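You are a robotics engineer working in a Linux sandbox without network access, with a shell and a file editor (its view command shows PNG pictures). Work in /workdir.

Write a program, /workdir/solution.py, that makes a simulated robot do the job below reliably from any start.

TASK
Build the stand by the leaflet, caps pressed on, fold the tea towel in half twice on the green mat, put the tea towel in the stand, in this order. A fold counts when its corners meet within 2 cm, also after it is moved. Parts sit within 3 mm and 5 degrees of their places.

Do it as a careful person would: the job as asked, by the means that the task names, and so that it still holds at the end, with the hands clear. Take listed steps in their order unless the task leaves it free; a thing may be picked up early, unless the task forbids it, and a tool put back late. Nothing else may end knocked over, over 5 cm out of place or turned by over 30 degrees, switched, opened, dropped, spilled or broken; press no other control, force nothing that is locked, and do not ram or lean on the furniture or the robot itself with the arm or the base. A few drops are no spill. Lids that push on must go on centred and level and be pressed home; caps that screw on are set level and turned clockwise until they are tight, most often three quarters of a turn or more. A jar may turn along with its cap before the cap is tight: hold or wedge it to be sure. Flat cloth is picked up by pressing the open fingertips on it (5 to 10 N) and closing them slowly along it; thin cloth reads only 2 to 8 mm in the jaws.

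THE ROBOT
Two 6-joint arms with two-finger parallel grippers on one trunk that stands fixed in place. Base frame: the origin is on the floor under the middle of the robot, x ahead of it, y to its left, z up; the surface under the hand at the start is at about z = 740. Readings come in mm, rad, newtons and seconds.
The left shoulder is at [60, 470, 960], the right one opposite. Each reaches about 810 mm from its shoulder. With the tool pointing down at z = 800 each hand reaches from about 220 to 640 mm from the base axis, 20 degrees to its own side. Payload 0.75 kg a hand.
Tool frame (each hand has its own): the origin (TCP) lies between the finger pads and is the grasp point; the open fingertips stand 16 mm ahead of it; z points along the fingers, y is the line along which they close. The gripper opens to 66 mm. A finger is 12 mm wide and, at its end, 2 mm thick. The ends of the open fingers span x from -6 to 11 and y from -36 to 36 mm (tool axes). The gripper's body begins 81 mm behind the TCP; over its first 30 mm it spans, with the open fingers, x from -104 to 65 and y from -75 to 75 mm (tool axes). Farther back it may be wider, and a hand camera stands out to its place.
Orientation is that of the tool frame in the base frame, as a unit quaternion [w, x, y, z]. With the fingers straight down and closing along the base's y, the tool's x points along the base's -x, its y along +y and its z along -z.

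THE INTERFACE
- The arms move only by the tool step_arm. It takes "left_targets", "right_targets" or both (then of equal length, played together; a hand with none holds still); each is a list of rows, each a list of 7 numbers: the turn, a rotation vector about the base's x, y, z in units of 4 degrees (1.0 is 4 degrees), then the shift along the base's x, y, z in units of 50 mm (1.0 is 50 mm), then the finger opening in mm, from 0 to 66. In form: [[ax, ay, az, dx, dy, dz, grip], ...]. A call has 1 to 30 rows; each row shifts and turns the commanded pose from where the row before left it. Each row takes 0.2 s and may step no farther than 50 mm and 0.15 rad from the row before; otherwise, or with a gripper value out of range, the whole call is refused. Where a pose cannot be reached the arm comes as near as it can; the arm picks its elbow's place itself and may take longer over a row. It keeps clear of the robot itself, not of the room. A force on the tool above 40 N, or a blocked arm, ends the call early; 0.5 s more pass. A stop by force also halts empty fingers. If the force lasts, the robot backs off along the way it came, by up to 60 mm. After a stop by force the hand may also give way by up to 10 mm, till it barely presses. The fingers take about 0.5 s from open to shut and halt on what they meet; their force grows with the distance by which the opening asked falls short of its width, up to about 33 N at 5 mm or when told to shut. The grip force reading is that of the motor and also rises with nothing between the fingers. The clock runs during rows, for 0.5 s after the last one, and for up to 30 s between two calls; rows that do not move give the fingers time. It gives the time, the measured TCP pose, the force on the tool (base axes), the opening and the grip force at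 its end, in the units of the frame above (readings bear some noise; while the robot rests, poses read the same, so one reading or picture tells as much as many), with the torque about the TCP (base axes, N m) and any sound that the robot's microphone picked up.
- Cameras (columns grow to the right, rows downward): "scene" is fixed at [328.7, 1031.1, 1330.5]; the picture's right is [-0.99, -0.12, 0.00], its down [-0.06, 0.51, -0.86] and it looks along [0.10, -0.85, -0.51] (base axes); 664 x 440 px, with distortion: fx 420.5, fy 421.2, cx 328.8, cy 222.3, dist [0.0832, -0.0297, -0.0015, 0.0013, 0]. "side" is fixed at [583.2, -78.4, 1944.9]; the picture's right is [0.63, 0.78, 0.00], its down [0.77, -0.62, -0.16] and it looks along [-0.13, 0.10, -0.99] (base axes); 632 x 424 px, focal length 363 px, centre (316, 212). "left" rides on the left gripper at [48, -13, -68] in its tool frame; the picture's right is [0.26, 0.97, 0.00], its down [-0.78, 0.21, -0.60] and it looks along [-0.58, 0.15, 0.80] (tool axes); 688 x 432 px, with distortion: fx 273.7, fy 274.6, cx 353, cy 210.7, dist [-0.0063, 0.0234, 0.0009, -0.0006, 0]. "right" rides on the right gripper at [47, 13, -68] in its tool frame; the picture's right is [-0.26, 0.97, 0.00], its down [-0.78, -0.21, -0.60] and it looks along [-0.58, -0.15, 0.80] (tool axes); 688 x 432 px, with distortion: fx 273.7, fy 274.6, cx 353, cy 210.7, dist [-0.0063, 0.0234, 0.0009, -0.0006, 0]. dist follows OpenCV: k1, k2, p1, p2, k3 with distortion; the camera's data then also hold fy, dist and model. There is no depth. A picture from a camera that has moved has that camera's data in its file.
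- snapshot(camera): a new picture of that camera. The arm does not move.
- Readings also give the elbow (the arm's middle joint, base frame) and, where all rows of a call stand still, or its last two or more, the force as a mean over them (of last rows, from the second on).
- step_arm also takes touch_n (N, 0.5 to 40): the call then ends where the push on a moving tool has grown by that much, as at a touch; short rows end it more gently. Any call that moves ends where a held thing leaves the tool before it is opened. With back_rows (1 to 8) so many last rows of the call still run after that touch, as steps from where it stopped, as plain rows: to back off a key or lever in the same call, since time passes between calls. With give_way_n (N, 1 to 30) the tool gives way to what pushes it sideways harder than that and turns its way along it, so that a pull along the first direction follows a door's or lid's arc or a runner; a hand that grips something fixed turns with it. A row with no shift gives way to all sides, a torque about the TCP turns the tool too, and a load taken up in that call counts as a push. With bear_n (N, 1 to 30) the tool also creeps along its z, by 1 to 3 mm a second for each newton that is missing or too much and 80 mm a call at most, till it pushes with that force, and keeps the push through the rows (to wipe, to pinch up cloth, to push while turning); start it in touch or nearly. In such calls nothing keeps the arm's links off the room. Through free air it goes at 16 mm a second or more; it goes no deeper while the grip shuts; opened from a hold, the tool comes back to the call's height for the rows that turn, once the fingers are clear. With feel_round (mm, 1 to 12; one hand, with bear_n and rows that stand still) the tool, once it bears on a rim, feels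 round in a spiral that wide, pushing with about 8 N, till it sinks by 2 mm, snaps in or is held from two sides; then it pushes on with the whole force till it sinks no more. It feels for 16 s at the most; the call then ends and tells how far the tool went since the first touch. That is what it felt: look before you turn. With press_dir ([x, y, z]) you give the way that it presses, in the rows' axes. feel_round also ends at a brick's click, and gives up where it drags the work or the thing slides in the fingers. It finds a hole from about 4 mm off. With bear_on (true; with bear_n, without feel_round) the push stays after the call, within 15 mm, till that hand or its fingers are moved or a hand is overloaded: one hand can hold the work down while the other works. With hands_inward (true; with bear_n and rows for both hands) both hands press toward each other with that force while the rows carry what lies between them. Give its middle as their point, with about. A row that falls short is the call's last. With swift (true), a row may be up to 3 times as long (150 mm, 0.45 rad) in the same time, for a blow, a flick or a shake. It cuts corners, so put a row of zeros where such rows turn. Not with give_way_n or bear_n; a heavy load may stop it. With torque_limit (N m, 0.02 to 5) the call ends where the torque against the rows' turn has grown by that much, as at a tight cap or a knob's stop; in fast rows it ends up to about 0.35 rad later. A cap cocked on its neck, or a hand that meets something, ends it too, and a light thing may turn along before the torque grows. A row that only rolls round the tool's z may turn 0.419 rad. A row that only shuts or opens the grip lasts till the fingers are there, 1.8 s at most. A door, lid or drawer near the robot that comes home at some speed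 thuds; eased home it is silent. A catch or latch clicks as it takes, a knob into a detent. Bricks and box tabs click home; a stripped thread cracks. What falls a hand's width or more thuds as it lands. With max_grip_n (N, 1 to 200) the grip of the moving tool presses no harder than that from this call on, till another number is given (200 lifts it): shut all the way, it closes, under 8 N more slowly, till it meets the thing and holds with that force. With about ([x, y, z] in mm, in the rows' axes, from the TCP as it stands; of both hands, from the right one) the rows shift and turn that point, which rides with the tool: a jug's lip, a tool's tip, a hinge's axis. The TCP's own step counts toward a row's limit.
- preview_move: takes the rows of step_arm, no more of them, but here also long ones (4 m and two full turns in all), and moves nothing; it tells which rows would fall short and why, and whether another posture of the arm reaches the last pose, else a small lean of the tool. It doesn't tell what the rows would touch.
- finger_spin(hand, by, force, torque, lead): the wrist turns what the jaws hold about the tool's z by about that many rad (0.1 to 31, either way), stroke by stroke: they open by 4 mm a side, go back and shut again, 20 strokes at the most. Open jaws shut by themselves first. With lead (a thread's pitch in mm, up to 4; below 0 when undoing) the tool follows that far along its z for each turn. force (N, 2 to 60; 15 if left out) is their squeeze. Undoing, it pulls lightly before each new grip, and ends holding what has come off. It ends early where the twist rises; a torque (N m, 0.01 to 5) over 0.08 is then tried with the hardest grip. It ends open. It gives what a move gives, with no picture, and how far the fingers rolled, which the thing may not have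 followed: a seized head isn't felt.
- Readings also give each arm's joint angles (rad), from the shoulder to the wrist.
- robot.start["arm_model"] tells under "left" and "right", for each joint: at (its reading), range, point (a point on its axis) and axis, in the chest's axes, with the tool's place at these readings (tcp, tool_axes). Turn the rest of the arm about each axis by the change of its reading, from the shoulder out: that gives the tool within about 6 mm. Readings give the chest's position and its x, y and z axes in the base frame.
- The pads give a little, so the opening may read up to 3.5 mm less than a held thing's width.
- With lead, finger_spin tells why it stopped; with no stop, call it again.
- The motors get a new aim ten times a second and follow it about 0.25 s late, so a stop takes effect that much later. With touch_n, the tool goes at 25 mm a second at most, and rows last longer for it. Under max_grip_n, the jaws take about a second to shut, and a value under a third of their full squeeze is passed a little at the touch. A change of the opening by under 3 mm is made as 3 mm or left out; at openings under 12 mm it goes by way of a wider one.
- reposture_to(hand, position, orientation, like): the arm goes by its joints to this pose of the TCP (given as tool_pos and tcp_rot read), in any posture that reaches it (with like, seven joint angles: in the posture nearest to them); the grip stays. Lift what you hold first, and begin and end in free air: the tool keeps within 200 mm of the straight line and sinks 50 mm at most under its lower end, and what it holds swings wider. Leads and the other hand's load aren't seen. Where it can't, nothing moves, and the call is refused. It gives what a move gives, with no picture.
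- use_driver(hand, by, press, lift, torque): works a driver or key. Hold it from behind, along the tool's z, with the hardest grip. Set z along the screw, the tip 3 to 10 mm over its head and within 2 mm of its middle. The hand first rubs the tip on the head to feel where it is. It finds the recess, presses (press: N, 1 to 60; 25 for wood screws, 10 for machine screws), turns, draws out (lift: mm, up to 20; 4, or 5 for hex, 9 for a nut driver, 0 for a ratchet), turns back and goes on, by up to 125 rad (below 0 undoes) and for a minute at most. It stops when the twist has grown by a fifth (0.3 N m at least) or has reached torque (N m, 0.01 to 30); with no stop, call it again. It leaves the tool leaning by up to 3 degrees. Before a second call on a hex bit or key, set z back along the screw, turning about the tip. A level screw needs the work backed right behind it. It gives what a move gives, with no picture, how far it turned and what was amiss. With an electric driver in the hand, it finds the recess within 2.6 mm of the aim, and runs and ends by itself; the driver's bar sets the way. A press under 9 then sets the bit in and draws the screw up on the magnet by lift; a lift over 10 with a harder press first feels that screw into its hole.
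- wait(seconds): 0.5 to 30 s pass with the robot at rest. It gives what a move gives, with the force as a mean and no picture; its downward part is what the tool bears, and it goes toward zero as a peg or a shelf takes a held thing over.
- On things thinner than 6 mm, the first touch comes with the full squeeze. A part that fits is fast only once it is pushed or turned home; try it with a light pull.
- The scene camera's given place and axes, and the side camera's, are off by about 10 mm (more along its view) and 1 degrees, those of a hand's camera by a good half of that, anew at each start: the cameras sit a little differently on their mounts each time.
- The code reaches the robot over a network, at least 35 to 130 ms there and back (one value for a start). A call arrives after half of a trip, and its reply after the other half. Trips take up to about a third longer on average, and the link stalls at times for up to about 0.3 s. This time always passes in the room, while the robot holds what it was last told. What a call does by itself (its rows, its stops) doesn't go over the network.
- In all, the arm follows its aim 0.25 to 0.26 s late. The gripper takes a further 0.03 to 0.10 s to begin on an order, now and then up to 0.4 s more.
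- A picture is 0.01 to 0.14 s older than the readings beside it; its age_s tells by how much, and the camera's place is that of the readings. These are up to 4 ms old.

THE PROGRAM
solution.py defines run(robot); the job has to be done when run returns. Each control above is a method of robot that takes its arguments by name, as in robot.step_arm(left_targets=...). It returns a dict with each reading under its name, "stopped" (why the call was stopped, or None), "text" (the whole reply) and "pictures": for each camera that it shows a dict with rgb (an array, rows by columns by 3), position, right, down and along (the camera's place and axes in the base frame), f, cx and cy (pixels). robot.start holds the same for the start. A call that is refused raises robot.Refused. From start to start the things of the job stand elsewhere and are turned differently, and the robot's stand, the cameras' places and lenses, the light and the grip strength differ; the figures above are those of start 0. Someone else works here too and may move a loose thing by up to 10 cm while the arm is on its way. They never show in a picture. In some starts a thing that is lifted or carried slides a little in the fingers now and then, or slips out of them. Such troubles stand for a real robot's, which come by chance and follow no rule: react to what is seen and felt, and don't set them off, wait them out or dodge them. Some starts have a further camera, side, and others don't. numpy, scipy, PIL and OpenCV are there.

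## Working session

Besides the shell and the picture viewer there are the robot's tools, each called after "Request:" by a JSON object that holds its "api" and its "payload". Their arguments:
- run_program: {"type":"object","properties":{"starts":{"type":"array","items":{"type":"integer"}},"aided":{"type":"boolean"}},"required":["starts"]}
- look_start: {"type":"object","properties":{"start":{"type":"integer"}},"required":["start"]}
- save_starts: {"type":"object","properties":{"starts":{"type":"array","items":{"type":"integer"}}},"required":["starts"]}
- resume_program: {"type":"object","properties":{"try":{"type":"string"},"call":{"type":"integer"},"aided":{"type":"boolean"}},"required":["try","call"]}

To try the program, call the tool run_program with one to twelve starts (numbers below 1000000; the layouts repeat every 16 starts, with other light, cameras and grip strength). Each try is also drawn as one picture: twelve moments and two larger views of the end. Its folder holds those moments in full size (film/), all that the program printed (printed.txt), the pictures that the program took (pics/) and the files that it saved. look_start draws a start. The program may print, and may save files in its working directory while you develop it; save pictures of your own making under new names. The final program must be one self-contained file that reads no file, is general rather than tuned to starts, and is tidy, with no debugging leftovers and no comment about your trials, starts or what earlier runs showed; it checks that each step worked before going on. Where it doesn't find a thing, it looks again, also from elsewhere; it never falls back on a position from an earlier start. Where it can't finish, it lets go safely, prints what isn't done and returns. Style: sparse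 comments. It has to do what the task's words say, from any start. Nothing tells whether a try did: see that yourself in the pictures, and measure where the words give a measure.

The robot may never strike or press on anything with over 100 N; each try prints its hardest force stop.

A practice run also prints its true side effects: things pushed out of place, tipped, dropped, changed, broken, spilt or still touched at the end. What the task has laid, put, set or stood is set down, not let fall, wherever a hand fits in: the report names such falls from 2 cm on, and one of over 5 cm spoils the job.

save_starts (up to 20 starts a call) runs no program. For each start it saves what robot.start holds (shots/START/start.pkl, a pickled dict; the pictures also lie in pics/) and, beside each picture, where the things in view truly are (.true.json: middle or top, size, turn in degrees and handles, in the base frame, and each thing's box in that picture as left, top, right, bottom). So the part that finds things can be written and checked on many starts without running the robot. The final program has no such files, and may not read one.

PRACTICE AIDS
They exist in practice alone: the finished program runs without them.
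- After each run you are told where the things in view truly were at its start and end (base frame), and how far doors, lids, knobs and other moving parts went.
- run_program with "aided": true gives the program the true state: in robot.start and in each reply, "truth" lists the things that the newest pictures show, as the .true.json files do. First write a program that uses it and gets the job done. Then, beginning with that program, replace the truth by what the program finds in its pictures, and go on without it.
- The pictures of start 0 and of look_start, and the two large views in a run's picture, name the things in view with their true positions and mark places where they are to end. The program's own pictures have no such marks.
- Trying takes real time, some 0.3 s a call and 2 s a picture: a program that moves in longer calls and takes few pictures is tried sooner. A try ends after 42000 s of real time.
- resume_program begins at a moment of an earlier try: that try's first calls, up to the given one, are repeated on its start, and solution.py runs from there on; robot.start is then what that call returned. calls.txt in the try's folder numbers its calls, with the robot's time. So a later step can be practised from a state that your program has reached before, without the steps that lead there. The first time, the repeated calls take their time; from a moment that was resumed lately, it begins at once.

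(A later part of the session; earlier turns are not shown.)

View /workdir/view/a.png

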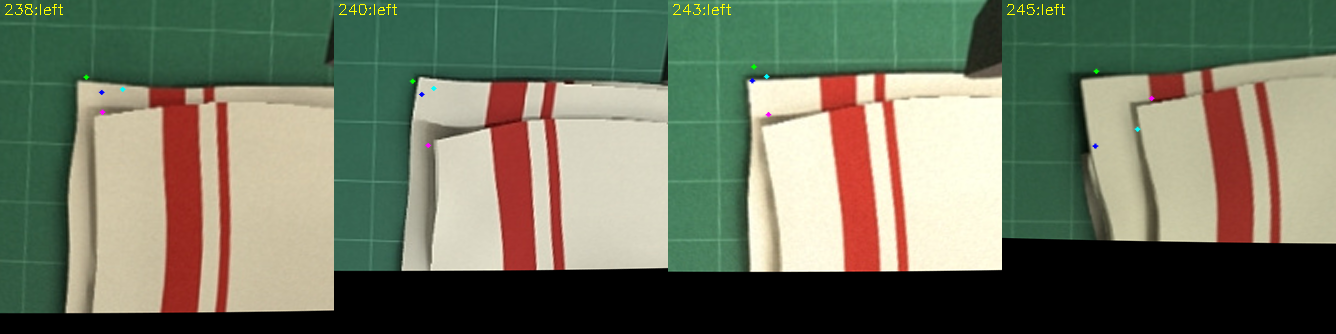

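```bash
cd /workdir/dev && python3 t103.py side0,side1 139 | cut -c1-100; python3 t103.py laid1,done,jogged,stowed,final 139; cat t106.py
```

```text
222 |s  -4   0   1 e -15  -3 -12 z 8 w15:21 |s  -5   1   1 e -14  -3 -13 z 7 w15:21
223 |s  -6   0  -8 e  -5  -3  -8 z 9 w14:41 |s  -5   1  -1 e  -6  -5 -10 z12 w16:41
224 |s   4   1  -2 e  -5  -3 -10 z 8 w13:41 |s   3   3   6 e  -5  -4 -14 z11 w19:41
226 |s  -1   1  -2 e  -5  -4  -8 z13 w15:41 |s   0   2   5 e  -6  -4  -8 z 8 w12:41
227 |s  -4  20  16 e -15   7   1 z 5 w33:32 |s  -5  20  26 e -15   6  -1 z 3 w35:42
228 |s  -8  15   3 e  -9  15  14 z 7 w33:32 |s  -6  15  13 e  -8  14  13 z 8 w31:32
229 |s  -3   3  -7 e  -6  -8  -7 z11 w15:41 |s  -2   2   1 e  -6  -7  -7 z11 w13:41
231 |s -47 -23 -22 e  -6  -5 -11 z11 w47:21 |s -46 -22 -20 e  -6  -5 -10 z 9 w46:21
233 |s   1  27  31 e -11   1  -9 z 3 w32:41 |s   0  29  30 e -10   2  -9 z 2 w31:32
222 |L   2  -9 R   8   0 |s   3   6  -0 e -10   1 -17 z 9 w20:43 |s   3   4  -2 e -10   3  -1 z 9 w13:32 |s  -5  -1  -1 e -15  -5 -20 z10 w22:41 |s  -4   1   1 e -15  -4 -11 z 9 w15:21
223 |L   1  -4 R  12   2 |s  -0   5  -2 e  -5  -1 -16 z 9 w18:41 |s  -0   5  -1 e  -4   1  -6 z 9 w11:41 |s  -5   0  -7 e  -5  -2 -16 z10 w21:41 |s  -5   1  -7 e  -5  -4  -8 z 9 w14:41
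224 |L   6  -3 R  18   5 |s  11  17   8 e  -5  -4 -31 z 7 w32:41 |s   9  16  12 e  -3   1  -7 z 7 w16:31 |s   1  -0  -6 e -13 -13 -31 z 9 w33:41 |s   4   1  -2 e  -5  -3 -10 z 8 w13:41
225 |L   2  -5 R   6   4 |s   2  10   5 e  -5  -8 -23 z 8 w25:41 |s   1   9   4 e  -1   6   1 z 7 w12:31 |s  -8  -1  -4 e -14  -7 -16 z 8 w19:41 |
226 |L   6  -6 R   6   1 |s   6  10   6 e  -0   1 -18 z 9 w21:41 |s   6  10   5 e   1   3  -2 z10 w11:41 |s  -0   3  -1 e  -6  -4 -22 z 9 w24:41 |s  -1   1  -1 e  -4  -1  -8 z13 w15:41
227 |L  -1  -5 R  12   1 |s   0   4  -5 e  -4   8 -11 z10 w22:43 |s  -1   2  -7 e  -4  12   8 z 7 w16:32 |s  -5  20  16 e -16   6  -5 z 7 w33:32 |s  -5  20  15 e -15   5   4 z 3 w32:32
228 |L   0  -8 R   9  -1 |s   1   5  -3 e  -4  14  -8 z11 w23:43 |s   1   6  -6 e  -4  20  18 z 8 w25:32 |s  -7  16   3 e -11  13  10 z10 w34:32 |s  -8  15   3 e  -9  15  14 z 7 w33:32
229 |L   8  -6 R  11   0 |s   8  18  10 e  -6  -9 -23 z10 w27:41 |s   7  20  11 e  -7  -5  -3 z 6 w21:31 |s  -3   3  -8 e -10 -15 -25 z12 w29:41 |s  -3   3  -7 e  -6  -8  -7 z11 w15:41
231 |L -36   6 R   2   7 |s -36 -11 -11 e   4   6 -12 z15 w36:21 |s -37 -11 -11 e   3   6  -2 z10 w37:21 |s -48 -23 -23 e  -5  -5 -11 z11 w48:21 |s -48 -23 -23 e  -5  -5 -11 z11 w48:21
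232 |L   7  -6 R   7   2 |s   7  10   8 e  -4  12 -10 z11 w22:43 |s   7  10   6 e  -4  21  16 z 9 w25:32 |s   2  13  11 e  -8  15   2 z 8 w26:32 |
233 |L  -1  -4 R   9   3 |s  -1   7  -2 e  -5  -6 -20 z 8 w22:41 |s  -1   7  -3 e  -2  -1  -5 z 7 w11:43 |s   8  24  35 e  -9  14   3 z 5 w35:41 |s   1  27  31 e -11   1  -9 z 3 w32:41
# collect cloth shots with truth into dev/cloth.pkl: RUNS
from lib import *
import re
out=[]; TAGS=('open','near1','stowed','side')
for d in sorted(sum([glob.glob(f'/workdir/runs/{r}*') for r in sys.argv[1:]],[])):
    L=open(d+'/log.txt').read().split('\n')
    if not any(l.startswith('OPEN') for l in L): continue
    S={}; stand=None
    for e in raw_records(d):
        if e[0]=='shot' and e[2] in TAGS: S[e[1]]=e
        if e[0]=='stand': stand=e[2]
    far=max([0]+[k for k,m in enumerate(L) if m.startswith('FAR [')])
    for i,l in enumerate(L):
        m=re.match(r'   shot (\d+) \w+ (open|near1|stowed) ',l)
        if not m: continue
        e=S[int(m[1])]; pose=None
        if m[2]=='open' and L[i+1].startswith('OPEN'):
            q=L[i+1]; xy=[float(v) for v in q.split('[')[1].split(']')[0].split()]; ang=float(q.split(']')[1].split()[0])
            pose=frame([*xy,741 if e[3]=='left' else 753],rz(rad(ang)))
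        if m[2]=='stowed':
            q=[x for x in L[i:] if x.startswith('INSIDE')][0]; xy=[float(v) for v in q.split('[')[1].split(']')[0].split()]; ang=float(q.split(']')[1].split()[0])
            pose=frame(at_height(apply(stand,[*xy,0]),753),rz(rad(ang)))
        tw=[np.array(t['own_corners']) for t in e[8] or [] if t['name']=='tea towel']
        out.append(dict(run=d[14:17]+'_'+d[-3:],tag=m[2],rec=e[:8]+(None,),pose=pose,stand=stand,two=i<far,truth=tw[0] if tw else None))
pickle.dump(out,open('/tmp/cloth.pkl','wb')); print(len(out))
```

```bash
cd /workdir/dev && cat t104.py; python3 t104.py 139 142; grep -E "^(END|FAR|released|OPEN|JOG|PEEK [0-9]+ (laid1|end|jog|low|opened|left|combed|done))" ../runs/142_start245/log.txt | cut -c1-150
```

```text
import re,sys,glob,numpy as np
for r in sys.argv[1:]:
  for d in sorted(glob.glob(f'/workdir/runs/{r}*')):
    L=open(d+'/log.txt').read().split('\n'); f=lambda v:''.join(f'{x:4.0f}' for x in v)
    def pk(tag,k=-1):
        P=[l for l in L if re.match(rf'PEEK \d+ {tag} ',l)]
        return np.array(eval(P[k].split()[3]),float) if P else None
    if pk('done') is None: continue
    a,b,lo,op,le,do=pk('end',0),pk('scooped'),pk('low'),pk('opened'),pk('left'),pk('done')
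    sc=[l.replace('[',' ').split()[2] for l in L if l.startswith('SCOOP ')]
    far=[l for l in L if l.startswith('FAR [')][-1].replace('[',' ').replace(']',' ').split()
    print(d[14:17],d[-3:],'R',f((a[2]-a[1])[:2]),'| scoop L3',f((b[2]-a[2])[1:]),'L4',f((b[1]-a[1])[1:]),'| low',f((lo[2]-lo[0])[1:]),f((lo[1]-lo[0])[1:]),'| left',f((le[2]-le[0])[1:]),f((le[1]-le[0])[1:]),'| done',f((do[2]-do[0])[1:2]),f((do[1]-do[0])[1:2]),'L1 moved',f([le[0,1]-lo[0,1],do[0,1]-le[0,1]]),sc,far[1][:3],far[-1])
139 222 R    8   0 | scoop L3   21   1 L4   22   1 | low  -76  13  -76   9 | left    0  12  -27  19 | done    1  -17 L1 moved   -7   1 ['3.8'] 286 3.8
139 223 R   12   2 | scoop L3   19   1 L4   23   0 | low  -79  20  -77  10 | left   -1   6  -22  21 | done   -1  -16 L1 moved    0   0 ['3.5'] 283 3.5
139 224 R   18   5 | scoop L3   14   0 L4   25   1 | low  -81  13  -78   8 | left   -1   4  -41  24 | done   -3  -30 L1 moved   -2   1 ['3.6'] 285 3.6
139 225 R    6   4 | scoop L3   16   0 L4   21   4 | low  -78  11  -81  10 | left  -12  22  -25  18 | done   -7  -23 L1 moved    0   1 ['3.'] 285 3.0
139 226 R    6   1 | scoop L3   22   0 L4   24   1 | low  -73  10  -76   7 | left    1   4  -24  22 | done    1  -18 L1 moved    0   0 ['3.3'] 282 3.3
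139 227 R   12   1 | scoop L3   20   5 L4   23   0 | low  -85  18  -75   7 | left  -80   7  -75  11 | done    8  -11 L1 moved    1   1 ['3.2'] 285 2.9
139 228 R    9  -1 | scoop L3   25   4 L4   23   0 | low  -69  13  -69   7 | left  -76   7  -74   7 | done   14   -8 L1 moved    0   0 ['3.'] 286 3.0
139 229 R   11   0 | scoop L3   30  16 L4   24  13 | low  -79  28  -79  18 | left   -9   8  -28  22 | done   -9  -23 L1 moved    0   1 ['3.8'] 278 3.5
139 231 R    2   7 | scoop L3   24  41 L4   12   0 | low  -76  51  -92   6 | left  -67  17 -102   7 | done    6  -12 L1 moved    0   0 ['4.7'] 268 4.3
139 232 R    7   2 | scoop L3   19  -1 L4   22   0 | low  -72  11  -73   7 | left  -77   6  -79   7 | done   13   -9 L1 moved   -3   1 ['3.1'] 286 3.1
139 233 R    9   3 | scoop L3   20   9 L4   24   0 | low  -79  24  -74   6 | left  -61  20  -72  20 | done   -6  -20 L1 moved    0   0 ['3.1'] 284 3.1
142 234 R    8   1 | scoop L3   22   4 L4   25   5 | low  -93  16  -90  14 | left   -2   7  -22  21 | done   -2  -17 L1 moved    0   1 ['3.2'] 272 3.2
142 235 R   16   4 | scoop L3   17  10 L4   26   0 | low  -91  23  -84   7 | left   -8   7  -46  25 | done   -8  -31 L1 moved   -5   3 ['4.8'] 276 4.6
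142 236 R   12   6 | scoop L3   13  -2 L4   22   0 | low  -79   7  -82   7 | left   -8  16  -29  25 | done   -6  -22 L1 moved    0   1 ['2.9'] 274 2.9
142 237 R   11   2 | scoop L3   24   6 L4   24   2 | low  -90  16  -86   9 | left  -88   6  -90   7 | done   -4  -26 L1 moved   -4   2 ['3.1'] 277 3.1
142 238 R   10   2 | scoop L3   18   5 L4   22   6 | low  -76  14  -79  11 | left  -76   9  -81   7 | done    0  -16 L1 moved    0   2 ['8.8', '3.1'] 283 2.9
142 240 R   14   8 | scoop L3   17  20 L4   28  12 | low  -87  29  -83   6 | left  -68  17  -76   9 | done    3   -3 L1 moved    1  -2 ['5.1'] 267 5.4
142 243 R   11   0 | scoop L3   26   8 L4   22   6 | low  -78  23  -79  11 | left  -62  23  -72  26 | done   -3  -16 L1 moved    0   1 ['4.2'] 276 4.2
142 244 R    7  -1 | scoop L3   21   7 L4   21   0 | low  -89  19  -83   7 | left  -80   9  -81   9 | done   -3  -20 L1 moved    0  -1 ['2.9'] 277 2.9
142 245 R   18   2 | scoop L3   16   0 L4   31   9 | low  -83  11  -81  17 | left  -11   2  -34  22 | done  -13  -32 L1 moved    0   1 ['2.9'] 274 2.9
FAR edge [ 443.22  102.69  429.62 -299.3 ] [np.True_, np.True_] lower [-4.78  6.69  2.62  2.7 ]
FAR edge [ 443.75  102.22  430.14 -298.83] [np.True_, np.True_] lower [-4.25  6.22  4.14  3.17]
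released [438.05 -95.34] -1.94 [ -3.46 -13.01   4.29] [-0.58 13.47  3.95]
PEEK 803 laid1 [[453,99,741],[423,-301,741],[441,-299,741],[462,94,741]] gaps [9,-5,0] [18,2,0]
END right [ 439.74 -297.26  741.  ] [ 299.77 -293.55  741.  ] 140.02 -91.52 0.8
PEEK 814 end [[453,99,741],[423,-301,741],[441,-299,741],[462,94,741]] gaps [9,-5,0] [18,2,0]
END left [323.44 -23.59 741.  ] [460.38 -20.19 741.  ] 136.98 -268.58 0.7
PEEK 827 end [[452,-27,741],[418,-238,864],[432,-248,850],[463,-36,741]] gaps [11,-9,0] [14,-10,-14]
OPEN left [459.92 -20.73] 1.42 0.68 -1.0 short 9.5
PEEK 830 jog [[452,-27,741],[418,-238,864],[432,-248,850],[463,-36,741]] gaps [11,-9,0] [14,-10,-14]
JOG [-2.59 -3.62  1.45] 25.0 9.6
OPEN left [459.29 -20.29] 1.42 0.84 -1.0 short 1.5
PEEK 849 jog [[450,-25,741],[418,-239,864],[430,-248,850],[461,-27,741]] gaps [11,-2,0] [12,-9,-14]
END left [319.42 -23.19 741.  ] [460.33 -19.66 741.  ] 140.96 -268.57 0.83
PEEK 853 end [[450,-25,741],[418,-239,864],[430,-248,850],[461,-27,741]] gaps [11,-2,0] [12,-9,-14]
FAR [274.42 -12.86   0.  ] 2.95 2.9
PEEK 858 low [[450,-25,741],[440,-106,758],[460,-108,752],[462,-27,741]] gaps [12,-2,0] [20,-2,-6] second [10,81,-17] [2,81,-11] worst 84
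PEEK 863 opened [[450,-25,741],[448,-59,762],[468,-44,767],[462,-27,741]] gaps [12,-2,0] [20,15,5] second [2,34,-21] [-6,17,-26] worst 41
PEEK 866 left [[450,-25,741],[448,-59,763],[470,-36,743],[461,-27,742]] gaps [11,-2,1] [22,23,-20] second [2,34,-22] [-9,9,-1] worst 41
PEEK 876 combed [[450,-25,741],[455,-53,751],[470,-35,744],[461,-27,742]] gaps [11,-2,1] [15,18,-7] second [-5,28,-10] [-9,8,-2] worst 30
PEEK 881 combed [[449,-24,741],[455,-51,751],[469,-34,744],[461,-26,742]] gaps [12,-2,1] [14,17,-7] second [-6,27,-10] [-8,8,-2] worst 29
PEEK 886 combed [[452,-24,741],[463,-56,752],[475,-37,743],[467,-28,741]] gaps [15,-4,0] [12,19,-9] second [-11,32,-11] [-8,9,-2] worst 36
PEEK 893 done [[452,-24,741],[463,-56,752],[475,-37,743],[467,-28,741]] gaps [15,-4,0] [12,19,-9] second [-11,32,-11] [-8,9,-2] worst 36
OPEN left [474.2  -22.94] 1.43 0.66 3.0 short 28.5
PEEK 897 jog [[452,-24,741],[463,-56,752],[475,-37,743],[467,-28,741]] gaps [15,-4,0] [12,19,-9] second [-11,32,-11] [-8,9,-2] worst 36
JOG [-5.05 -4.17  1.41] 35.0 8.7
OPEN left [471.96  -7.14] 1.43 0.92 1.0 short 17.5
PEEK 916 jog [[449,-9,741],[460,-29,748],[471,-13,751],[452,-26,741]] gaps [3,-17,0] [11,16,3] second [-11,20,-7] [-19,-13,-10] worst 25
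JOG [-3.94 -5.78  1.  ] 20.0 9.3
OPEN left [466.9    2.64] 1.43 0.87 5.0 short 19.5
PEEK 935 jog [[442,3,741],[455,-16,749],[464,-1,757],[447,-4,741]] gaps [5,-7,0] [9,15,8] second [-13,19,-8] [-17,-3,-16] worst 27
JOG [-3.96 -1.92  0.85] 12.5 8.4
OPEN left [459.6   23.48] 1.43 0.94 -4.0 short 16.5
PEEK 952 jog [[437,17,741],[452,0,749],[460,18,750],[443,3,741]] gaps [6,-14,0] [8,18,1] second [-15,17,-8] [-17,-15,-9] worst 25
JOG [-3.54 -2.62  1.03] 5.0 9.9
PEEK 968 jogged [[433,29,741],[449,15,751],[457,27,759],[438,24,741]] gaps [5,-5,0] [8,12,8] second [-16,14,-10] [-19,-3,-18] worst 30
OPEN right [ 409.47 -410.52] 86.0 0.73 -2.0 short 30.5
PEEK 1045 jog [[411,-417,753],[442,-424,762],[428,-412,762],[423,-418,755]] gaps [12,-1,2] [-14,12,0] second [-31,7,-9] [-5,-6,-7] worst 33
JOG [ 0.37 -1.58  4.05] 15.0 8.1
OPEN right [ 390.61 -400.68] 86.0 0.79 -1.0 short 13.5
PEEK 1061 jog [[395,-411,753],[406,-416,762],[394,-407,763],[391,-410,754]] gaps [-4,1,1] [-12,9,1] second [-11,5,-9] [-3,-3,-9] worst 18
END 1070 1796.9
```

```bash
cd /workdir/dev && cat > t119.py <<'E'
# per jog: moves of L1..L4 along e
import re,sys,glob,numpy as np
for r in sys.argv[1:]:
  for d in sorted(glob.glob(f'/workdir/runs/{r}*')):
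    L=open(d+'/log.txt').read().split('\n'); f=lambda v:''.join(f'{x:4.0f}' for x in v)
    far=max([0]+[k for k,m in enumerate(L) if m.startswith('FAR [')])
    out=''
    for i,l in enumerate(L):
        if not l.startswith('JOG') or i<far: continue
        b=[m for m in L[:i] if m.startswith('PEEK')][-1]; a=[m for m in L[i:] if m.startswith('PEEK')][0]
        o=[m for m in L[:i] if m.startswith('OPEN')][-1]; ang=np.radians(float(o.split(']')[1].split()[0])); sh=float(o.split()[-1])
        if ' side0' in b: continue
        c0,c1=[np.array(eval(m.split()[3]),float)[[0,3,2,1]] for m in (b,a)]
        q=c1-c0; e=-q[:,0]*np.sin(ang)+q[:,1]*np.cos(ang)
        v=[float(x) for x in re.findall(r'-?\d+\.\d*',l)]
        print(d[14:17],d[-3:],o[5],'short%3.0f'%sh,'moved',f(e),' z',f(c1[2:,2]-c1[0,2]),' tip z %.1f pitch %2.0f'%(v[2],v[3]))
E
python3 t119.py 139 142 | sort -k3,3 -s
```

```text
139 222 l short 18 moved    0   0   2  16  z    4   9  tip z 0.9 pitch  0
139 223 l short 14 moved    3   4   5  13  z    4   9  tip z 1.4 pitch  0
139 224 l short 28 moved    3   5   7  26  z    2   8  tip z 1.6 pitch  0
139 224 l short 10 moved    5   5   6   6  z    2   7  tip z 1.0 pitch  0
139 225 l short 22 moved    0   4   7  17  z    5   9  tip z 2.2 pitch  0
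139 225 l short  6 moved   -1  -1   6   6  z    3   7  tip z 2.8 pitch  0
139 226 l short 20 moved    2   3   4  12  z    4  10  tip z 1.9 pitch  0
139 226 l short 10 moved    0   0   0   6  z    3  10  tip z 1.4 pitch  0
139 227 l short 20 moved    4   4   7  16  z    2   5  tip z 1.1 pitch  0
139 227 l short 12 moved   -1  -1   0   6  z    2   7  tip z 0.7 pitch  0
139 228 l short 22 moved    5   4   7  23  z    8   9  tip z 0.7 pitch  0
139 228 l short 10 moved   -1   0   3   7  z    3   8  tip z 0.4 pitch  0
139 229 l short 22 moved    9   8  12  22  z    3   5  tip z 1.2 pitch 28
139 229 l short 10 moved    0   0   1   7  z    3   6  tip z 0.1 pitch 12
139 231 l short 10 moved    2   1   2  12  z    4  10  tip z -0.1 pitch  0
139 232 l short 22 moved    2   2   5  21  z    6   8  tip z 0.4 pitch  0
139 232 l short  8 moved    0   0   6   8  z    1   9  tip z 0.2 pitch  0
139 233 l short 16 moved    3   6   7  16  z    3   8  tip z 1.4 pitch  0
139 233 l short  8 moved    2   2   3   4  z    3   7  tip z 1.4 pitch  0
142 234 l short 14 moved    4   6   6  16  z    4   9  tip z 0.9 pitch  0
142 235 l short 30 moved    8  17  20  27  z    4  10  tip z 1.6 pitch  0
142 235 l short 16 moved    6   7   7  12  z    3  10  tip z 1.7 pitch  0
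142 236 l short 20 moved    7   9  10  16  z    4  10  tip z 1.9 pitch  0
142 236 l short 12 moved    5   7   7   9  z    5  10  tip z 1.9 pitch  0
142 237 l short 22 moved    3   6  12  22  z    5   6  tip z 1.4 pitch  0
142 237 l short 14 moved    2   3   3   9  z    6   9  tip z 1.0 pitch  0
142 238 l short 16 moved    3   3   3  13  z    5   9  tip z 1.7 pitch  0
142 238 l short 10 moved    6   5  11  11  z    5  12  tip z 2.8 pitch  0
142 243 l short 12 moved    3   4   5  13  z    5  11  tip z 0.5 pitch  0
142 244 l short 18 moved    2   4   6  14  z    4   5  tip z 1.1 pitch  0
142 244 l short 10 moved    6   6   6  10  z    4   9  tip z 1.4 pitch  0
142 245 l short 28 moved   15   2  24  27  z   10   7  tip z 1.4 pitch 35
142 245 l short 18 moved   12  22  12  13  z   16   8  tip z 1.0 pitch 20
142 245 l short 20 moved   14   7  19  16  z    9   8  tip z 0.8 pitch 12
142 245 l short 16 moved   12  21   9  15  z   18  10  tip z 1.0 pitch  5
139 222 r short 16 moved   10  11  10  19  z    4   8  tip z 3.5 pitch  0
139 222 r short  8 moved    8   8   9   9  z    4   9  tip z 2.9 pitch  0
139 223 r short 18 moved   10  10  10  21  z    3   9  tip z 1.5 pitch  0
139 224 r short 26 moved    7  14  16  24  z    3   8  tip z 1.3 pitch  0
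139 224 r short  8 moved    5   5   5   7  z    3   8  tip z 1.2 pitch  0
139 226 r short 22 moved    7   9  10  23  z    3  13  tip z 3.1 pitch  0
139 227 r short 12 moved    5   5   4  13  z    0   3  tip z 2.0 pitch  0
139 228 r short  6 moved    7   9   9  12  z    1   7  tip z 0.8 pitch  0
139 229 r short 24 moved    8  12  15  26  z    5  11  tip z 2.5 pitch  0
139 233 r short 18 moved   14  15  17  24  z    0   3  tip z 2.2 pitch  0
142 234 r short 18 moved   13  18  16  25  z    4   6  tip z 4.1 pitch  0
142 235 r short 16 moved   10  11  10  15  z    3  12  tip z 3.3 pitch  0
142 235 r short 10 moved   11  11  12  12  z    3  11  tip z 3.6 pitch  0
142 236 r short 14 moved   12  12  13  17  z    4   9  tip z 1.9 pitch 10
142 237 r short 16 moved    9  10   8  18  z    6  12  tip z 2.9 pitch  0
142 244 r short 16 moved    6   6   6  14  z    4  10  tip z 1.6 pitch  0
142 245 r short 30 moved   16  32  34  36  z   10   9  tip z 4.0 pitch 15
```

```bash
cd /workdir/dev && cat > t120.py <<'E'
# fold 1: pitch, measuring error, lower move, landing rel. to measured edge
import re,sys,glob,numpy as np
rows=[]
for r in sys.argv[1:]:
  for d in sorted(glob.glob(f'/workdir/runs/{r}*')):
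    L=open(d+'/log.txt').read().split('\n'); f=lambda v:''.join(f'{x:4.0f}' for x in v); N=lambda s:[float(x) for x in re.findall(r'-?\d+\.\d*',s)]
    P=[l for l in L if re.match(r'PEEK \d+ laid1 ',l)]
    if not P: continue
    c=np.array(eval(P[-1].split()[3]),float)
    e=N([l for l in L if l.startswith('FAR edge')][-1]); m=np.reshape(e[:4],(2,2)); err=np.reshape(e[4:8],(2,2))
    pin=[N([l for l in L if l.startswith('PINCH '+h)][-1]) for h in('left','right')]
    rel=N([l for l in L if l.startswith('released')][-1])
    low=c[[0,1],:2]; top=c[[3,2],:2]
    rows.append((int(d[-3:])%16,f"{d[14:17]} {d[-3:]} p{f([pin[0][0],pin[1][0]])} w{pin[0][1]:4.1f}{pin[1][1]:4.1f} pinx{f([pin[0][5],pin[1][5]])} at{f(m.mean(0))} | err{f(err[:,0])} lowmove{f((low-(m-err))[:,0])} land{f((top-m)[:,0])} hand{f([rel[3],rel[6]])} | x{f((top-low)[:,0])} y{f((top-low)[:,1])}"))
for k,s in sorted(rows): print('%2d'%k,s)
E
python3 t120.py 135 138 139 142
```

```text
 0 138 208 p   8  20 w 2.9 2.9 pinx   5   7 at 448   9 | err   3   3 lowmove   1   0 land   1  10 hand  -2  -2 | x   3  13 y  -4   3
 0 139 224 p   5  22 w 2.5 2.5 pinx   6   7 at 433  41 | err   4  12 lowmove   4  -1 land   6   5 hand  -0  -5 | x   6  18 y  -3   5
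 0 142 240 p   5  22 w 2.7 2.7 pinx   6   7 at 444  39 | err   3   3 lowmove   7  -4 land   5   7 hand  -2  -4 | x   1  14 y  -1   8
 1 138 209 p  10   0 w 2.7 3.5 pinx   6   7 at 415 -63 | err  -3  -3 lowmove   1  -1 land   8  11 hand  -2   0 | x   4   9 y  -5   4
 1 139 225 p  12   0 w 2.8 2.8 pinx   6   8 at 411 -58 | err  -0  -4 lowmove   2  -2 land   4   8 hand  -3  -1 | x   2   6 y  -5   4
 2 135 210 p  35   2 w 2.6 2.9 pinx   8   7 at 444 -48 | err   6   1 lowmove   7  -1 land   8  10 hand  -4  -1 | x   7  12 y  -1   9
 2 139 226 p  35   2 w 2.4 2.9 pinx   8   7 at 442 -55 | err   5   0 lowmove   6  -2 land   7   4 hand  -4  -1 | x   6   6 y  -6   1
 3 135 195 p   0  10 w 3.1 2.9 pinx   5  10 at 425  43 | err  -3   0 lowmove   6  -2 land  12   9 hand  -3  -2 | x   3  11 y  -4   3
 3 138 211 p   0   5 w 2.8 2.8 pinx   6   9 at 426  28 | err  -2   0 lowmove  10  -3 land  11   5 hand  -4  -2 | x  -1   8 y  -7   1
 3 139 227 p   0  15 w 2.9 2.5 pinx   7   8 at 427  61 | err  -3  -1 lowmove  10  -5 land  12   8 hand  -2  -3 | x  -1  12 y  -5   1
 3 142 243 p   0  15 w 2.6 2.6 pinx   7   8 at 425  59 | err  -3  -1 lowmove   6  -3 land  11   9 hand  -2  -3 | x   2  11 y  -8   0
 4 138 212 p   0  10 w 2.6 2.6 pinx   7   9 at 421  53 | err   5   3 lowmove   3  -1 land   9   1 hand  -0  -3 | x  11   5 y  -8  -3
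 4 139 228 p   0  12 w 3.0 3.0 pinx   7   9 at 433  60 | err   5   3 lowmove  10  -2 land   5   4 hand  -2  -3 | x   0   9 y  -8  -1
 4 142 244 p   0  12 w 2.7 2.5 pinx   7   8 at 426  61 | err   4   2 lowmove   7  -2 land   5   3 hand  -2  -3 | x   2   7 y  -7  -1
 5 135 197 p  40   0 w 2.3 2.8 pinx   8   8 at 438 -82 | err  -5   3 lowmove   6  -1 land  17   8 hand  -3  -0 | x   6  12 y  -5   4
 5 138 213 p  40   0 w 2.4 2.7 pinx   7   6 at 436 -98 | err  -5   2 lowmove   4  -2 land  16   8 hand  -5  -0 | x   7  12 y  -5   3
 5 139 229 p  40   0 w 2.3 2.0 pinx   7   6 at 430 -97 | err  -5   3 lowmove   3  -3 land  16   5 hand  -4  -1 | x   8  11 y  -6   0
 5 142 245 p  40   0 w 2.3 2.6 pinx   8   6 at 437 -98 | err  -4   4 lowmove   5  -3 land  18  11 hand  -3  -1 | x   9  18 y  -5   2
 6 135 198 p   0  10 w 2.8 2.8 pinx   7   7 at 413  54 | err  -0  -2 lowmove   3  -1 land   7   6 hand  -2  -3 | x   4   5 y  -7   0
 6 138 214 p   0  10 w 4.8 3.4 pinx   5   7 at 413  57 | err  -0  -3 lowmove   4  -4 land   8   5 hand  -2  -3 | x   4   6 y  -8  -1
 7 135 199 p  15   0 w 3.1 3.1 pinx   6   7 at 423 -82 | err  -2  -3 lowmove   0   2 land  10  -1 hand  -4  -1 | x   8  -6 y  -5   1
 7 139 231 p  10   0 w 3.1 2.7 pinx   6   7 at 395 -61 | err -54  -2 lowmove  -4   0 land  14   4 hand  -2  -2 | x -36   2 y   6   7
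 8 139 232 p   0   5 w 2.5 2.7 pinx   6   9 at 416  15 | err  14   9 lowmove   1  -1 land  -6  -3 hand  -3  -4 | x   7   7 y  -6   2
 9 138 217 p  18  12 w 2.7 2.5 pinx   8   7 at 440  -6 | err  -2  -4 lowmove   7  -1 land  11  14 hand  -3  -2 | x   2  11 y  -5   0
 9 139 233 p  15  12 w 4.3 2.5 pinx   6   8 at 446   7 | err  -1  -4 lowmove  14  -2 land  14  11 hand  -2  -1 | x  -1   9 y  -4   3
10 138 218 p   0   0 w 2.8 2.8 pinx   6   6 at 431  -5 | err   4   6 lowmove   6  -1 land   5   2 hand  -3  -3 | x   3   9 y  -6   0
10 142 234 p   0   0 w 2.8 2.8 pinx   5   6 at 423  -2 | err   4   7 lowmove   6  -4 land   4  -3 hand  -3  -3 | x   2   8 y  -6   1
11 142 235 p   0  10 w 3.0 4.0 pinx   7   7 at 426  47 | err  -1  -2 lowmove   6  -1 land   8  17 hand  -3  -2 | x   1  16 y  -5   4
12 138 220 p  28   2 w 2.3 2.6 pinx   9   7 at 426 -42 | err  -0  -6 lowmove   8  -3 land   8  15 hand  -3  -2 | x   0  12 y   0  12
12 142 236 p  28   0 w 2.9 2.7 pinx   9   7 at 442 -58 | err   4  -4 lowmove  10  -2 land   6  14 hand  -3  -2 | x   0  12 y  -2   6
13 138 221 p   0   5 w 2.6 2.6 pinx   8   8 at 426  19 | err   4   9 lowmove   5  -2 land   1  -1 hand  -3  -2 | x   0  10 y  -5   2
13 142 237 p   0   5 w 2.2 2.7 pinx   7   9 at 431  28 | err   6  10 lowmove   7  -2 land   2  -1 hand  -4  -1 | x   1  11 y  -6   2
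14 139 222 p   0   8 w 2.7 2.7 pinx   7   9 at 428  23 | err  -0   2 lowmove   4  -1 land   6   5 hand  -2  -1 | x   2   8 y  -9   0
14 142 238 p   0   0 w 3.4 4.0 pinx   5   7 at 427  10 | err  -1   2 lowmove   5  -2 land   8   6 hand  -4  -2 | x   2  10 y  -7   2
15 135 207 p  10  20 w 2.8 2.5 pinx   6   8 at 444  23 | err  -0   4 lowmove   9  -2 land   7   3 hand  -3  -2 | x  -2   9 y  -7   0
15 139 223 p   5  28 w 2.5 2.5 pinx   6   7 at 443  43 | err  -0   3 lowmove   7  -3 land   8   6 hand  -3  -3 | x   1  12 y  -4   2
```

```bash
cd /workdir/dev && cat t108.py; timeout 550 python3 t106.py 134 135 138 139 142
```

```text
from lib import *
D=pickle.load(open('/tmp/cloth.pkl','rb'))
rows=[]
for o in D:
    if o['tag']=='open' and o['pose'] is not None:
        s=shot_of(o['rec']); T=o['pose']
        v=StandView([s],frame(),o['stand']) if T[2,3]>750 else ClothView([s],frame())
        end,short=v.ledge(T,1)
        c=o['truth'][[0,3] if o['two'] else [0,3,2,1]]; q=apply(inverse(T),c)[:,0]
        rows.append((q.max()-q[-1],short,end))
        if abs(rows[-1][0]-short)>6 or abs(end)>9: print(o['run'],o['rec'][1],o['rec'][3],o['two'],np.array(rows[-1]))
rows=np.array(rows)
for a,b in ((0,2),(2,5),(5,8),(8,12),(12,16),(16,25),(25,99)):
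    m=(rows[:,0]>=a)&(rows[:,0]<b); print(a,b,m.sum(),np.percentile(rows[m,1],(0,10,50,90,100)))
A=Arm('right',start(0))
for p in ([314,-409,753],[332,-378,753],[290,-409,753]):
    for h in (90,110):
        print(p,h,[round(A.margin(tip_pose(np.array(p,float),rad(h),rad(k))),2) for k in (-10,0,10,20,35)],A.ik(tip_pose(np.array(p,float),rad(h))))
745
```

```bash
cd /workdir/dev && cat > t121.py <<'E'
from lib import *
D=pickle.load(open('/tmp/cloth.pkl','rb'))
R={}
for o in D:
    if o['tag']=='open' and o['pose'] is not None and not o['two']:
        s=shot_of(o['rec']); T=o['pose']
        v=StandView([s],frame(),o['stand']) if T[2,3]>750 else ClothView([s],frame())
        end,short=v.ledge(T,1)
        c=o['truth'][[0,3,2,1]]; q=apply(inverse(T),c)[:,0]
        R.setdefault(o['run'],[]).append('%s%2.0f/%2.0f(%2.0f)'%(o['rec'][3][0],short,q.max()-q[-1],q[0]-q[-1]))
for r,v in R.items():
    l=[x for x in v if x[0]=='l']; rr=[x for x in v if x[0]=='r']
    print(r,*l[:1],*l[1:][-1:],'|',*rr[:1],*rr[1:][-1:])
E
python3 t121.py
```

```text
134_192 l16/18(18) l15/19(19) | r14/16(16) r12/14(14)
134_193 l 7/ 7( 5) l 6/ 7( 7) | r 9/11(11) r 7/11(11)
134_194 l16/20(16) l16/20(17) | r12/16(16) r12/16(16)
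134_196 l 8/ 9( 9) l12/16(16) | r12/11(11) r11/10(10)
135_195 l10/14( 6) l10/14( 6) | r 5/ 7( 7) r 2/ 6( 6)
135_197 l 7/ 8(-0) l 6/10( 1) | r 2/ 5( 5) r 2/ 2(-1)
135_198 l 2/ 4(-10) l 2/ 0(-21) | r 2/ 0(-2) r 2/ 1( 1)
135_199 l 2/26(-4) l20/25(-4) | r 4/27(10) r26/29(12)
135_207 l 4/ 6( 5) l 4/ 6( 6) | r 8/ 9( 9) r 4/ 9( 9)
135_210 l 8/12(-1) l 8/13(-1) | r 8/12( 4) r 3/12( 5)
138_208 l 4/ 4(-0) l 0/ 3( 1) | r 1/ 0(-1) r 1/ 0(-1)
138_209 l 2/ 5(-6) l 2/ 5(-7) | r 1/ 0(-2) r 1/ 0(-2)
138_211 l 6/ 8( 5) l 6/ 8( 6) | r 7/ 9( 9) r 2/ 8( 8)
138_212 l 3/ 5(-14) l 4/ 4(-16) | r 6/ 4( 4) r 4/ 3( 1)
138_213 l 4/ 9(-7) l 3/ 8(-7) | r 1/ 2(-4) r 2/ 0(-6)
138_214 l 1/ 1(-4) l 1/ 1(-4) | r 2/ 0(-3) r 1/ 0(-2)
138_217 l 6/ 6( 2) l 6/ 7( 2) | r 8/ 9( 9) r 6/ 8( 8)
138_218 l 1/ 4(-6) l 2/ 6(-5) | r 1/ 1(-4) r 0/ 2(-4)
138_220 l10/14(12) | r16/21(21) r 2/21(21)
138_221 l 9/13( 5) l 5/13( 4) | r 1/ 1(-9) r 0/ 0(-11)
139_222 l 4/ 7( 0) l 4/ 6( 2) | r 2/ 1( 1) r 2/ 0(-1)
139_223 l 5/ 7( 2) l 5/ 6( 1) | r 6/ 7( 7) r 2/ 2( 1)
139_224 l 6/ 9(-8) l 4/ 5(-12) | r 7/ 6( 5) r 1/ 0(-6)
139_225 l 2/ 5(-5) l 2/ 5(-4) | r 4/ 3( 3) r 3/ 3( 3)
139_226 l 2/ 4(-6) l 3/ 5(-5) | r 3/ 2(-1) r 2/ 0(-5)
139_227 l 8/ 9( 5) l 6/ 9( 7) | r17/ 4(-14) r10/ 0(-26)
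139_228 l 8/ 8( 3) l 6/12( 6) | r 4/12(-4) r 2/ 2(-13)
139_229 l 6/ 8(-10) l 1/ 9(-11) | r11/12( 8) r 3/ 1(-1)
139_231 l 6/11(11) l 4/11(11) | r 2/23(23) r16/20(20)
139_232 l 2/ 2(-8) l 4/ 5(-6) | r 2/ 2(-12) r 2/ 1(-13)
139_233 l 6/ 9( 2) l 4/10( 3) | r 2/ 0(-30) r 2/ 0(-30)
142_234 l 4/ 6(-0) l 5/ 7( 1) | r20/ 0(-1) r18/ 0(-1)
142_235 l 8/10( 7) l 8/ 7( 5) | r 4/ 2( 1) r 4/ 2( 1)
142_236 l 4/ 7( 2) l 4/ 5( 1) | r 4/ 2( 2) r 5/ 2( 2)
142_237 l 5/ 6( 3) l 3/ 4( 1) | r 6/12(12) r 8/10(10)
142_238 l10/14(12) l 6/12( 8) | r23/18(18) r17/18(18)
142_240 l14/21(17) | r18/25(25)
142_243 l14/16(12) l10/16(12) | r27/12(12)
142_244 l 4/ 8(-1) l 4/ 5(-3) | r 5/ 5( 5) r 4/ 5( 5)
142_245 l 8/12(-10) l 9/ 8(-15) | r 8/11( 5) r 8/ 8( 4)
```

```bash
cd /workdir/dev && grep -B7 "cannot reach" ../runs/142_start234/log.txt | head -9 | cut -c1-170; grep -B7 "cannot reach" ../runs/142_start238/log.txt | head -8 | cut -c1-170; cat > /tmp/a.py <<'E'
import sys; sys.path.insert(0,'/workdir/dev')
from lib import *
A=Arm('right',start(0))
for y,h in ((-359,88),(-322,100)):
  for x in (300,315,330,345,360,375):
    p=np.array([x,y,753.])
    print(x,y,[round(float(A.margin(tip_pose(p,rad(h),rad(k)))),2) for k in (-20,-10,0,10,15,20,25,35)],A.ik(tip_pose(p,rad(h)))[3:],A.ik(tip_pose(p,rad(h),rad(20)))[3:])
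E
python3 /tmp/a.py
```

```text
   shot 1313 right stowed t 2134.7 [ 436.6  -401.94 1004.76]
INSIDE [15.08 -5.8 ] 90.0 90.77 0.66 [-86.  63. 114.  66. -84. -77. 116. -74.]
PEEK 1314 tidy [[355,-344,753],[372,-343,763],[359,-343,756],[363,-351,755]] gaps [8,-7,2] [-13,0,-7] second [-17,-1,-10] [4,-8,-1] worst 20
   shot 1316 right open t 2139.0 [ 369.9  -332.78  865.55]
OPEN right [ 357.8  -338.23] 90.0 0.77 -1.0 short 15.5
PEEK 1317 jog [[355,-344,753],[372,-343,763],[359,-343,756],[363,-351,755]] gaps [8,-7,2] [-13,0,-7] second [-17,-1,-10] [4,-8,-1] worst 20
      settle [ 0.11  0.65  0.98  0.16 -0.    0.12]
TROUBLE 1322 the right arm cannot reach [ 356. -359.  771.] | match_again even_out jog drag move_together follow
--
   shot 1309 right stowed t 2114.7 [ 423.91 -370.39 1002.69]
   shot 1311 right stowed t 2118.3 [ 415.69 -364.64 1002.22]
INSIDE [11.26  9.91] 110.0 98.26 0.72 [-98.  65. 100.  94. -78. -74. 120. -45.]
PEEK 1312 tidy [[310,-322,753],[327,-335,765],[315,-327,757],[321,-324,755]] gaps [11,-2,2] [-12,8,-8] second [-17,13,-12] [6,3,-2] worst 25
   shot 1315 right open t 2123.6 [ 321.   -309.52  865.51]
OPEN right [ 307.26 -302.81] 110.0 0.73 0.0 short 6.5
PEEK 1316 jog [[310,-322,753],[327,-335,765],[315,-327,757],[321,-324,755]] gaps [11,-2,2] [-12,8,-8] second [-17,13,-12] [6,3,-2] worst 25
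TROUBLE 1320 the right arm cannot reach [ 314. -322.  771.] | match_again even_out jog drag move_together follow
300 -359 [0.61, 0.45, 0.31, 0.25, 0.26, 0.3, 0.36, 0.21] [ 0.    0.46 -1.1 ] [ 0.87  0.45 -2.16]
315 -359 [0.63, 0.47, 0.34, 0.28, 0.29, 0.32, 0.38, 0.26] [ 0.    0.49 -1.13] [ 0.82  0.47 -2.11]
330 -359 [0.64, 0.49, 0.36, 0.31, 0.32, 0.35, 0.4, 0.31] [ 0.    0.51 -1.15] [ 0.78  0.5  -2.08]
345 -359 [0.66, 0.51, 0.39, 0.34, 0.34, 0.37, 0.42, 0.36] [ 0.    0.54 -1.16] [ 0.74  0.52 -2.04]
360 -359 [0.68, 0.53, 0.42, 0.37, 0.37, 0.39, 0.44, 0.41] [ 0.    0.57 -1.18] [ 0.71  0.54 -2.01]
375 -359 [0.7, 0.56, 0.45, 0.39, 0.4, 0.42, 0.46, 0.45] [ 0.   0.6 -1.2] [ 0.67  0.57 -1.98]
300 -322 [0.61, 0.46, 0.35, 0.3, 0.32, 0.35, 0.41, 0.29] [ 0.    0.5  -1.19] [ 0.78  0.5  -2.13]
315 -322 [0.63, 0.48, 0.37, 0.33, 0.34, 0.38, 0.43, 0.33] [ 0.    0.52 -1.22] [ 0.74  0.53 -2.1 ]
330 -322 [0.64, 0.5, 0.39, 0.36, 0.37, 0.4, 0.45, 0.37] [ 0.    0.54 -1.24] [ 0.7   0.55 -2.08]
345 -322 [0.66, 0.52, 0.42, 0.39, 0.4, 0.43, 0.48, 0.41] [ 0.    0.57 -1.27] [ 0.67  0.58 -2.05]
360 -322 [0.67, 0.54, 0.45, 0.42, 0.43, 0.46, 0.5, 0.45] [ 0.    0.6  -1.29] [ 0.64  0.61 -2.03]
375 -322 [0.69, 0.56, 0.47, 0.44, 0.46, 0.49, 0.53, 0.49] [ 0.    0.62 -1.31] [ 0.61  0.64 -2.01]
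```

```bash
cd /workdir && python3 - <<'E'
exec(open('dev/ed.py').read())
f='src/h_towel.py'
sub(f,
("""        clings = self.gap_to_base(self.free_towel()) < 5
        if clings:
            spot = at_height(apply(self.stand, [0, 225, 0]), CLOTH)
            self.hold_down(self.left, over(self.left, spot, self.left.natural_heading(spot), rad(10)))
""","""        clings = (np.abs(apply(inverse(self.free_towel()) @ self.stand, [0, 113, 0])[:2]) < TOWEL + 3).all()
        if clings:
            spot = at_height(apply(self.stand, [0, 225, 0]), CLOTH)
            heading = self.left.natural_heading(spot)
            spot -= max(norm((spot - self.left.shoulder)[:2]) - 680, 0) * toward(heading)
            self.hold_down(self.left, over(self.left, spot, heading, rad(10)))
"""),
("""        pitch, ahead = least_pitch(arm, end - 8 * corner[:3, 0], heading), (corner[:3, 3] - end) @ towel[:3, 0]
        end -= 10 * pitch * corner[:3, 0]
""","""        pitch = least_pitch(arm, end - 8 * corner[:3, 0], heading)
        end -= 10 * pitch * corner[:3, 0]
"""),
("        return pitch, ahead\n","        return pitch, (corner[:3, 3] - end) @ towel[:3, 0] - 2 * pitch\n"),
("""            end, short = self.measure_layers(self.left, far @ frame([0, -half, 0], rz(-np.pi / 2)))
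            if short > 3:
                self.jog(self.left, end, short + 3, P['rub'][2])
                self.measure_layers(self.left, end @ frame([18, 0, 0]))  #dev
""","""            corner, short, _ = self.measure_layers(self.left, far @ frame([0, -half, 0], rz(-np.pi / 2)))
            if short > 3:
                self.jog(self.left, corner, short + 5, P['rub'][2])
                self.measure_layers(self.left, corner)  #dev
"""),
('''"""Where the layers end, next to their open corner, and how far the top one stops short of that."""''',
 '''"""The open corner of the layers, and how far the top one stops short of it along its y and its x."""'''),
("""        end, short = view.shortfall(corner)
        say('OPEN', arm.name, corner[:2, 3], float(deg(bearing(corner[:, 0]))), float(share), end, 'short', float(short))""",
"""        (end, short), ledge = view.shortfall(corner), view.ledge(corner)
        say('OPEN', arm.name, corner[:2, 3], float(deg(bearing(corner[:, 0]))), float(share), end, 'ledge', float(ledge), 'short', float(short))"""),
("        return corner @ frame([-18, end, 0]), short\n","        return corner @ frame([0, end, 0]), short, ledge\n"),
("""    def jog(self, arm, end, travel, thickness):
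        \"\"\"One finger stands beyond the end, along its y, as a stop, and the other rubs the top layer toward it.\"\"\"
        stop, heading = apply(end, [0, P['stop'], -1]), bearing(end[:, 0])
        widths = np.linspace(10 + travel, 10, 9)
        for pitch in rad(np.arange(0, 36, 2.5)):
            poses = [frame(stop, spin(-end[:3, 0] * thickness / (width + 2))) @ tip_pose(-width / 2 * end[:3, 1], heading, pitch)
                     for width in widths]
            if min(map(arm.margin, poses)) > 0.1:
                break
""","""    def jog(self, arm, corner, travel, thickness):
        \"\"\"Next to a corner, one finger stands beyond it along its y as a stop, and the other rubs the top layer toward that.\"\"\"
        stop, heading = apply(corner, [-JOG_INSET, P['stop'], -1]), bearing(corner[:, 0])
        widths = np.linspace(10 + travel, 10, 9)
        for pitch in sorted(rad(np.arange(-20, 41, 2.5)), key=abs):
            poses = [frame(stop, spin(-corner[:3, 0] * thickness / (width + 2))) @ tip_pose(-width / 2 * corner[:3, 1], heading, pitch)
                     for width in widths]
            if min(map(arm.margin, poses)) > 0.1:
                break
"""),
("PINCH = 48.0\n","PINCH, JOG_INSET = 48.0, 22.0\n"),
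("speed=40, grips={arm: 30})","speed=40, grips={arm: 30})"),
)
between(f,"    def even_out(self, arm):","    def drag(self",'''    def even_out(self, arm):
        """Brings the folded towel's top layer up to the edges of those under it."""
        guess = self.folded @ frame([*FOLDED, 0])
        stowed = guess[2, 3] > BASE
        corner, short, ledge = self.measure_layers(arm, guess)
        # Where the third layer juts out beyond the lower half, the top one belongs between them.
        jut = np.clip(apply(inverse(guess), corner[:3, 3]), 0, 7) * (not stowed)
        for allowed in () if stowed else (8.5, 10):
            if ledge > allowed:
                self.jog(arm, corner @ frame([0, -short - 2 * JOG_INSET, 0], rz(-np.pi / 2)), ledge + 9, P['rub'][4])
                corner, short, ledge = self.measure_layers(arm, corner)
        for allowed in (5, 9, 11, 12):
            if short < max(allowed, jut[1] + 5) or stowed and apply(inverse(self.stand), corner[:3, 3])[0] < -99:
                break
            # The whole pile slides until it meets the finger that stops it.
            self.jog(arm, corner, short + (10 if stowed else 6 - 1.4 * jut[1]), P['rub'][4])
            corner, short, ledge = self.measure_layers(arm, corner)

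''')
between('src/e_find.py',"    def ledge(self","class StandView",'''    def ledge(self, corner):
        """How far the top layer, told by its shadow, stops short of the pile's edge along the x of a corner."""
        shot, across, found = self.shots[0], np.arange(-60, 25, 0.5), []
        spots = apply(corner, np.stack(np.broadcast_arrays(across, -np.arange(14.0, 64)[:, None], 3.0), -1))
        shade = cv2.GaussianBlur(np.log(lookup(shot.smooth[..., 2], shot.project(spots)) + 20), (0, 0), sigmaX=0.8, sigmaY=1.5)
        lengthwise, crosswise = np.abs(np.gradient(shade, 1.0, 0.5))
        colours = shot.colour_at(spots)
        edges = (crosswise > 0.035 + 0.7 * cv2.dilate(lengthwise, np.ones((3, 1)))) & (cv2.erode(colours, np.ones((7, 7))) != UNSEEN)
        for edge, cloth in zip(edges, np.isin(colours, (PALE, RED, WOOD))):
            if edge.any() and cloth.any():
                found.append(across[cloth][np.argmax(np.r_[np.diff(across[cloth]), 99] > 4)] - across[edge.argmax()])
        return np.median(found or [0])


''')
f='src/g_build.py'
sub(f,("tips = pose[:3, 3] - 4.5 * UP","tips = pose[:3, 3] - 2 * UP"),
("""            if arm.pose[2, 3] < aim[2, 3] - 3.5 or self.snaps > len(self.capped):
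                self.let_go(arm, 24)
                self.measure_stand()
                return
            self.move(arm, raised(arm.goal, 30), speed=60)
""","""            went = (arm.pose - aim)[:3, 3]
            if went[2] < -5 and norm(went[:2]) < 7 or self.snaps > len(self.capped):
                self.let_go(arm, 24)
                self.measure_stand()
                return
            self.move(arm, raised(arm.goal, 40), speed=60)
            self.resync(arm, arm.goal)
"""),
("""        try:
            pose = self.measure(right, FALLEN, self.board)
        except Trouble:
            return
""","""        try:
            pose = self.measure(right, FALLEN, self.board)
        except Trouble:
            return
        gap = -113 - apply(inverse(self.stand) @ pose, [45, 21, 0])[1] - SIGN_TOP / 2
        if -20 < gap < 25:
            pose = self.measure(right, FALLEN, self.shove(right, pose, (gap - 35) * self.stand[:3, 1]))
"""))
E
grep -n "^FALLEN\|FALLEN =" -B3 -A3 src/e_find.py; grep -n "def find_board" -A22 src/e_find.py; grep -n "^TOWEL\|TOWEL =" src/*.py; cat dev/e64.py
```

```text
26-LONG, SHORT = Bar('long slat', WOOD, 280.0), Bar('short slat', TEAL, 220.0)
27-TIPPED = {bar: Bar('tipped ' + bar.name, bar.colour, bar.length, tipped=True) for bar in (LONG, SHORT)}
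28-BOARD = Bar('price board', DARK, 220.0, [[[-80, -3.8, SLAT_HEIGHT], [80, 3.8, SIGN_TOP]]])
29:FALLEN = Bar('fallen price board', DARK, 220.0, [[[-80, 5.5, 2], [80, SIGN_TOP - 5.5, 9]]], tipped=True)
30-
31-
32-def discs(*profile):
179:def find_board(shot, bar, near):
180-    """The price board, standing or fallen, within reach of a pose, and its merit. Standing, its lettering faces its own y."""
181-    grey = shot.smooth.max(2)
182-    dark = (grey < 0.42 * np.percentile(grey[shot.clear > 0], 90)) & (shot.colours == DARK)
183-    merits = (2.0 * cv2.morphologyEx(dark.astype(np.uint8), cv2.MORPH_CLOSE, np.ones((9, 9))) - 1) * shot.clear
184-    chart, half = Chart(near[:2, 3] - 250, near[:2, 3] + 250, 2.0), (80, 27) if bar is FALLEN else (108, 14)
185-    level = raised(best_rectangle(chart, lookup(merits, chart.pixels(shot, near[2, 3] + 15)), *half, 14, 1.0)[0], near[2, 3])
186-    guesses = ([pose @ frame([0, -21, 0]) for pose in (level, level @ HALF_TURN)] if bar is FALLEN
187-               else [level @ frame([0, across, 0]) for across in range(-15, 16, 3)])
188-    guesses = [search(bar.shape, guess, [shot], np.array([6, 1.5, 0, 0, 0, 1.5]), 1500) for guess in guesses]
189-    options = [fit(bar.shape, guess, [shot], np.array([2, 2, 2, 0.1, 0.3, 1])) for guess in guesses]
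190-    pose, support = max(options, key=lambda option: (merits * shot.cover(bar.shape.corners, option[0])).sum())
191-    filled = merits[shot.cover(bar.shape.corners, pose) > 0].mean()
192-    if bar is FALLEN:
193-        return pose, filled * (support > 0.25)
194-    side = np.sign(apply(inverse(pose), shot.camera[:3, 3])[1])
195-    face = apply(pose, [[x, 3.8 * side, z] for x in range(-70, 70, 2) for z in range(22, 44, 2)])
196-    shades = lookup(grey, shot.project(face))
197-    lettered = np.mean(shades > 1.6 * np.percentile(shades, 25)) > 0.06
198-    say('   board', pose[:3, 3], support, float(np.mean(shades > 1.6 * np.percentile(shades, 25))))  #dev
199-    return pose if lettered == (side > 0) else pose @ HALF_TURN, support * (filled > 0.6)
200-
201-
def topple(self, way):
    arm = self.right
    pose = self.measure(arm, BOARD, self.board)
    held = self.take(arm, BOARD, pose)
    self.put(arm, held, frame(pose[:3, 3] + 6 * UP, spin(self.stand[:3, 0] * rad(35 * way)) @ pose[:3, :3]), TABLE + 30, wider=40)
    self.rest(arm)
def run(robot):
    try:
        job = Job(robot)
        steps = job.steps()
        way = {234: 1, 236: -1, 238: 1, 240: -1}.get(start_number())
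        if way:
            def again():
                job.troubled = True
                steps[11][1]()
            job.work(steps[:11] + [('topple', lambda: topple(job, way)), (steps[11][0], again)])
            job.work(steps[12:] + [('final', lambda: (peek(job, 'final'), None)[1])])
        else:
            job.work(steps + [('final', lambda: (peek(job, 'final'), None)[1])])
        say('END', job.calls, job.clock)
    except Exception:
        say(traceback.format_exc())
```

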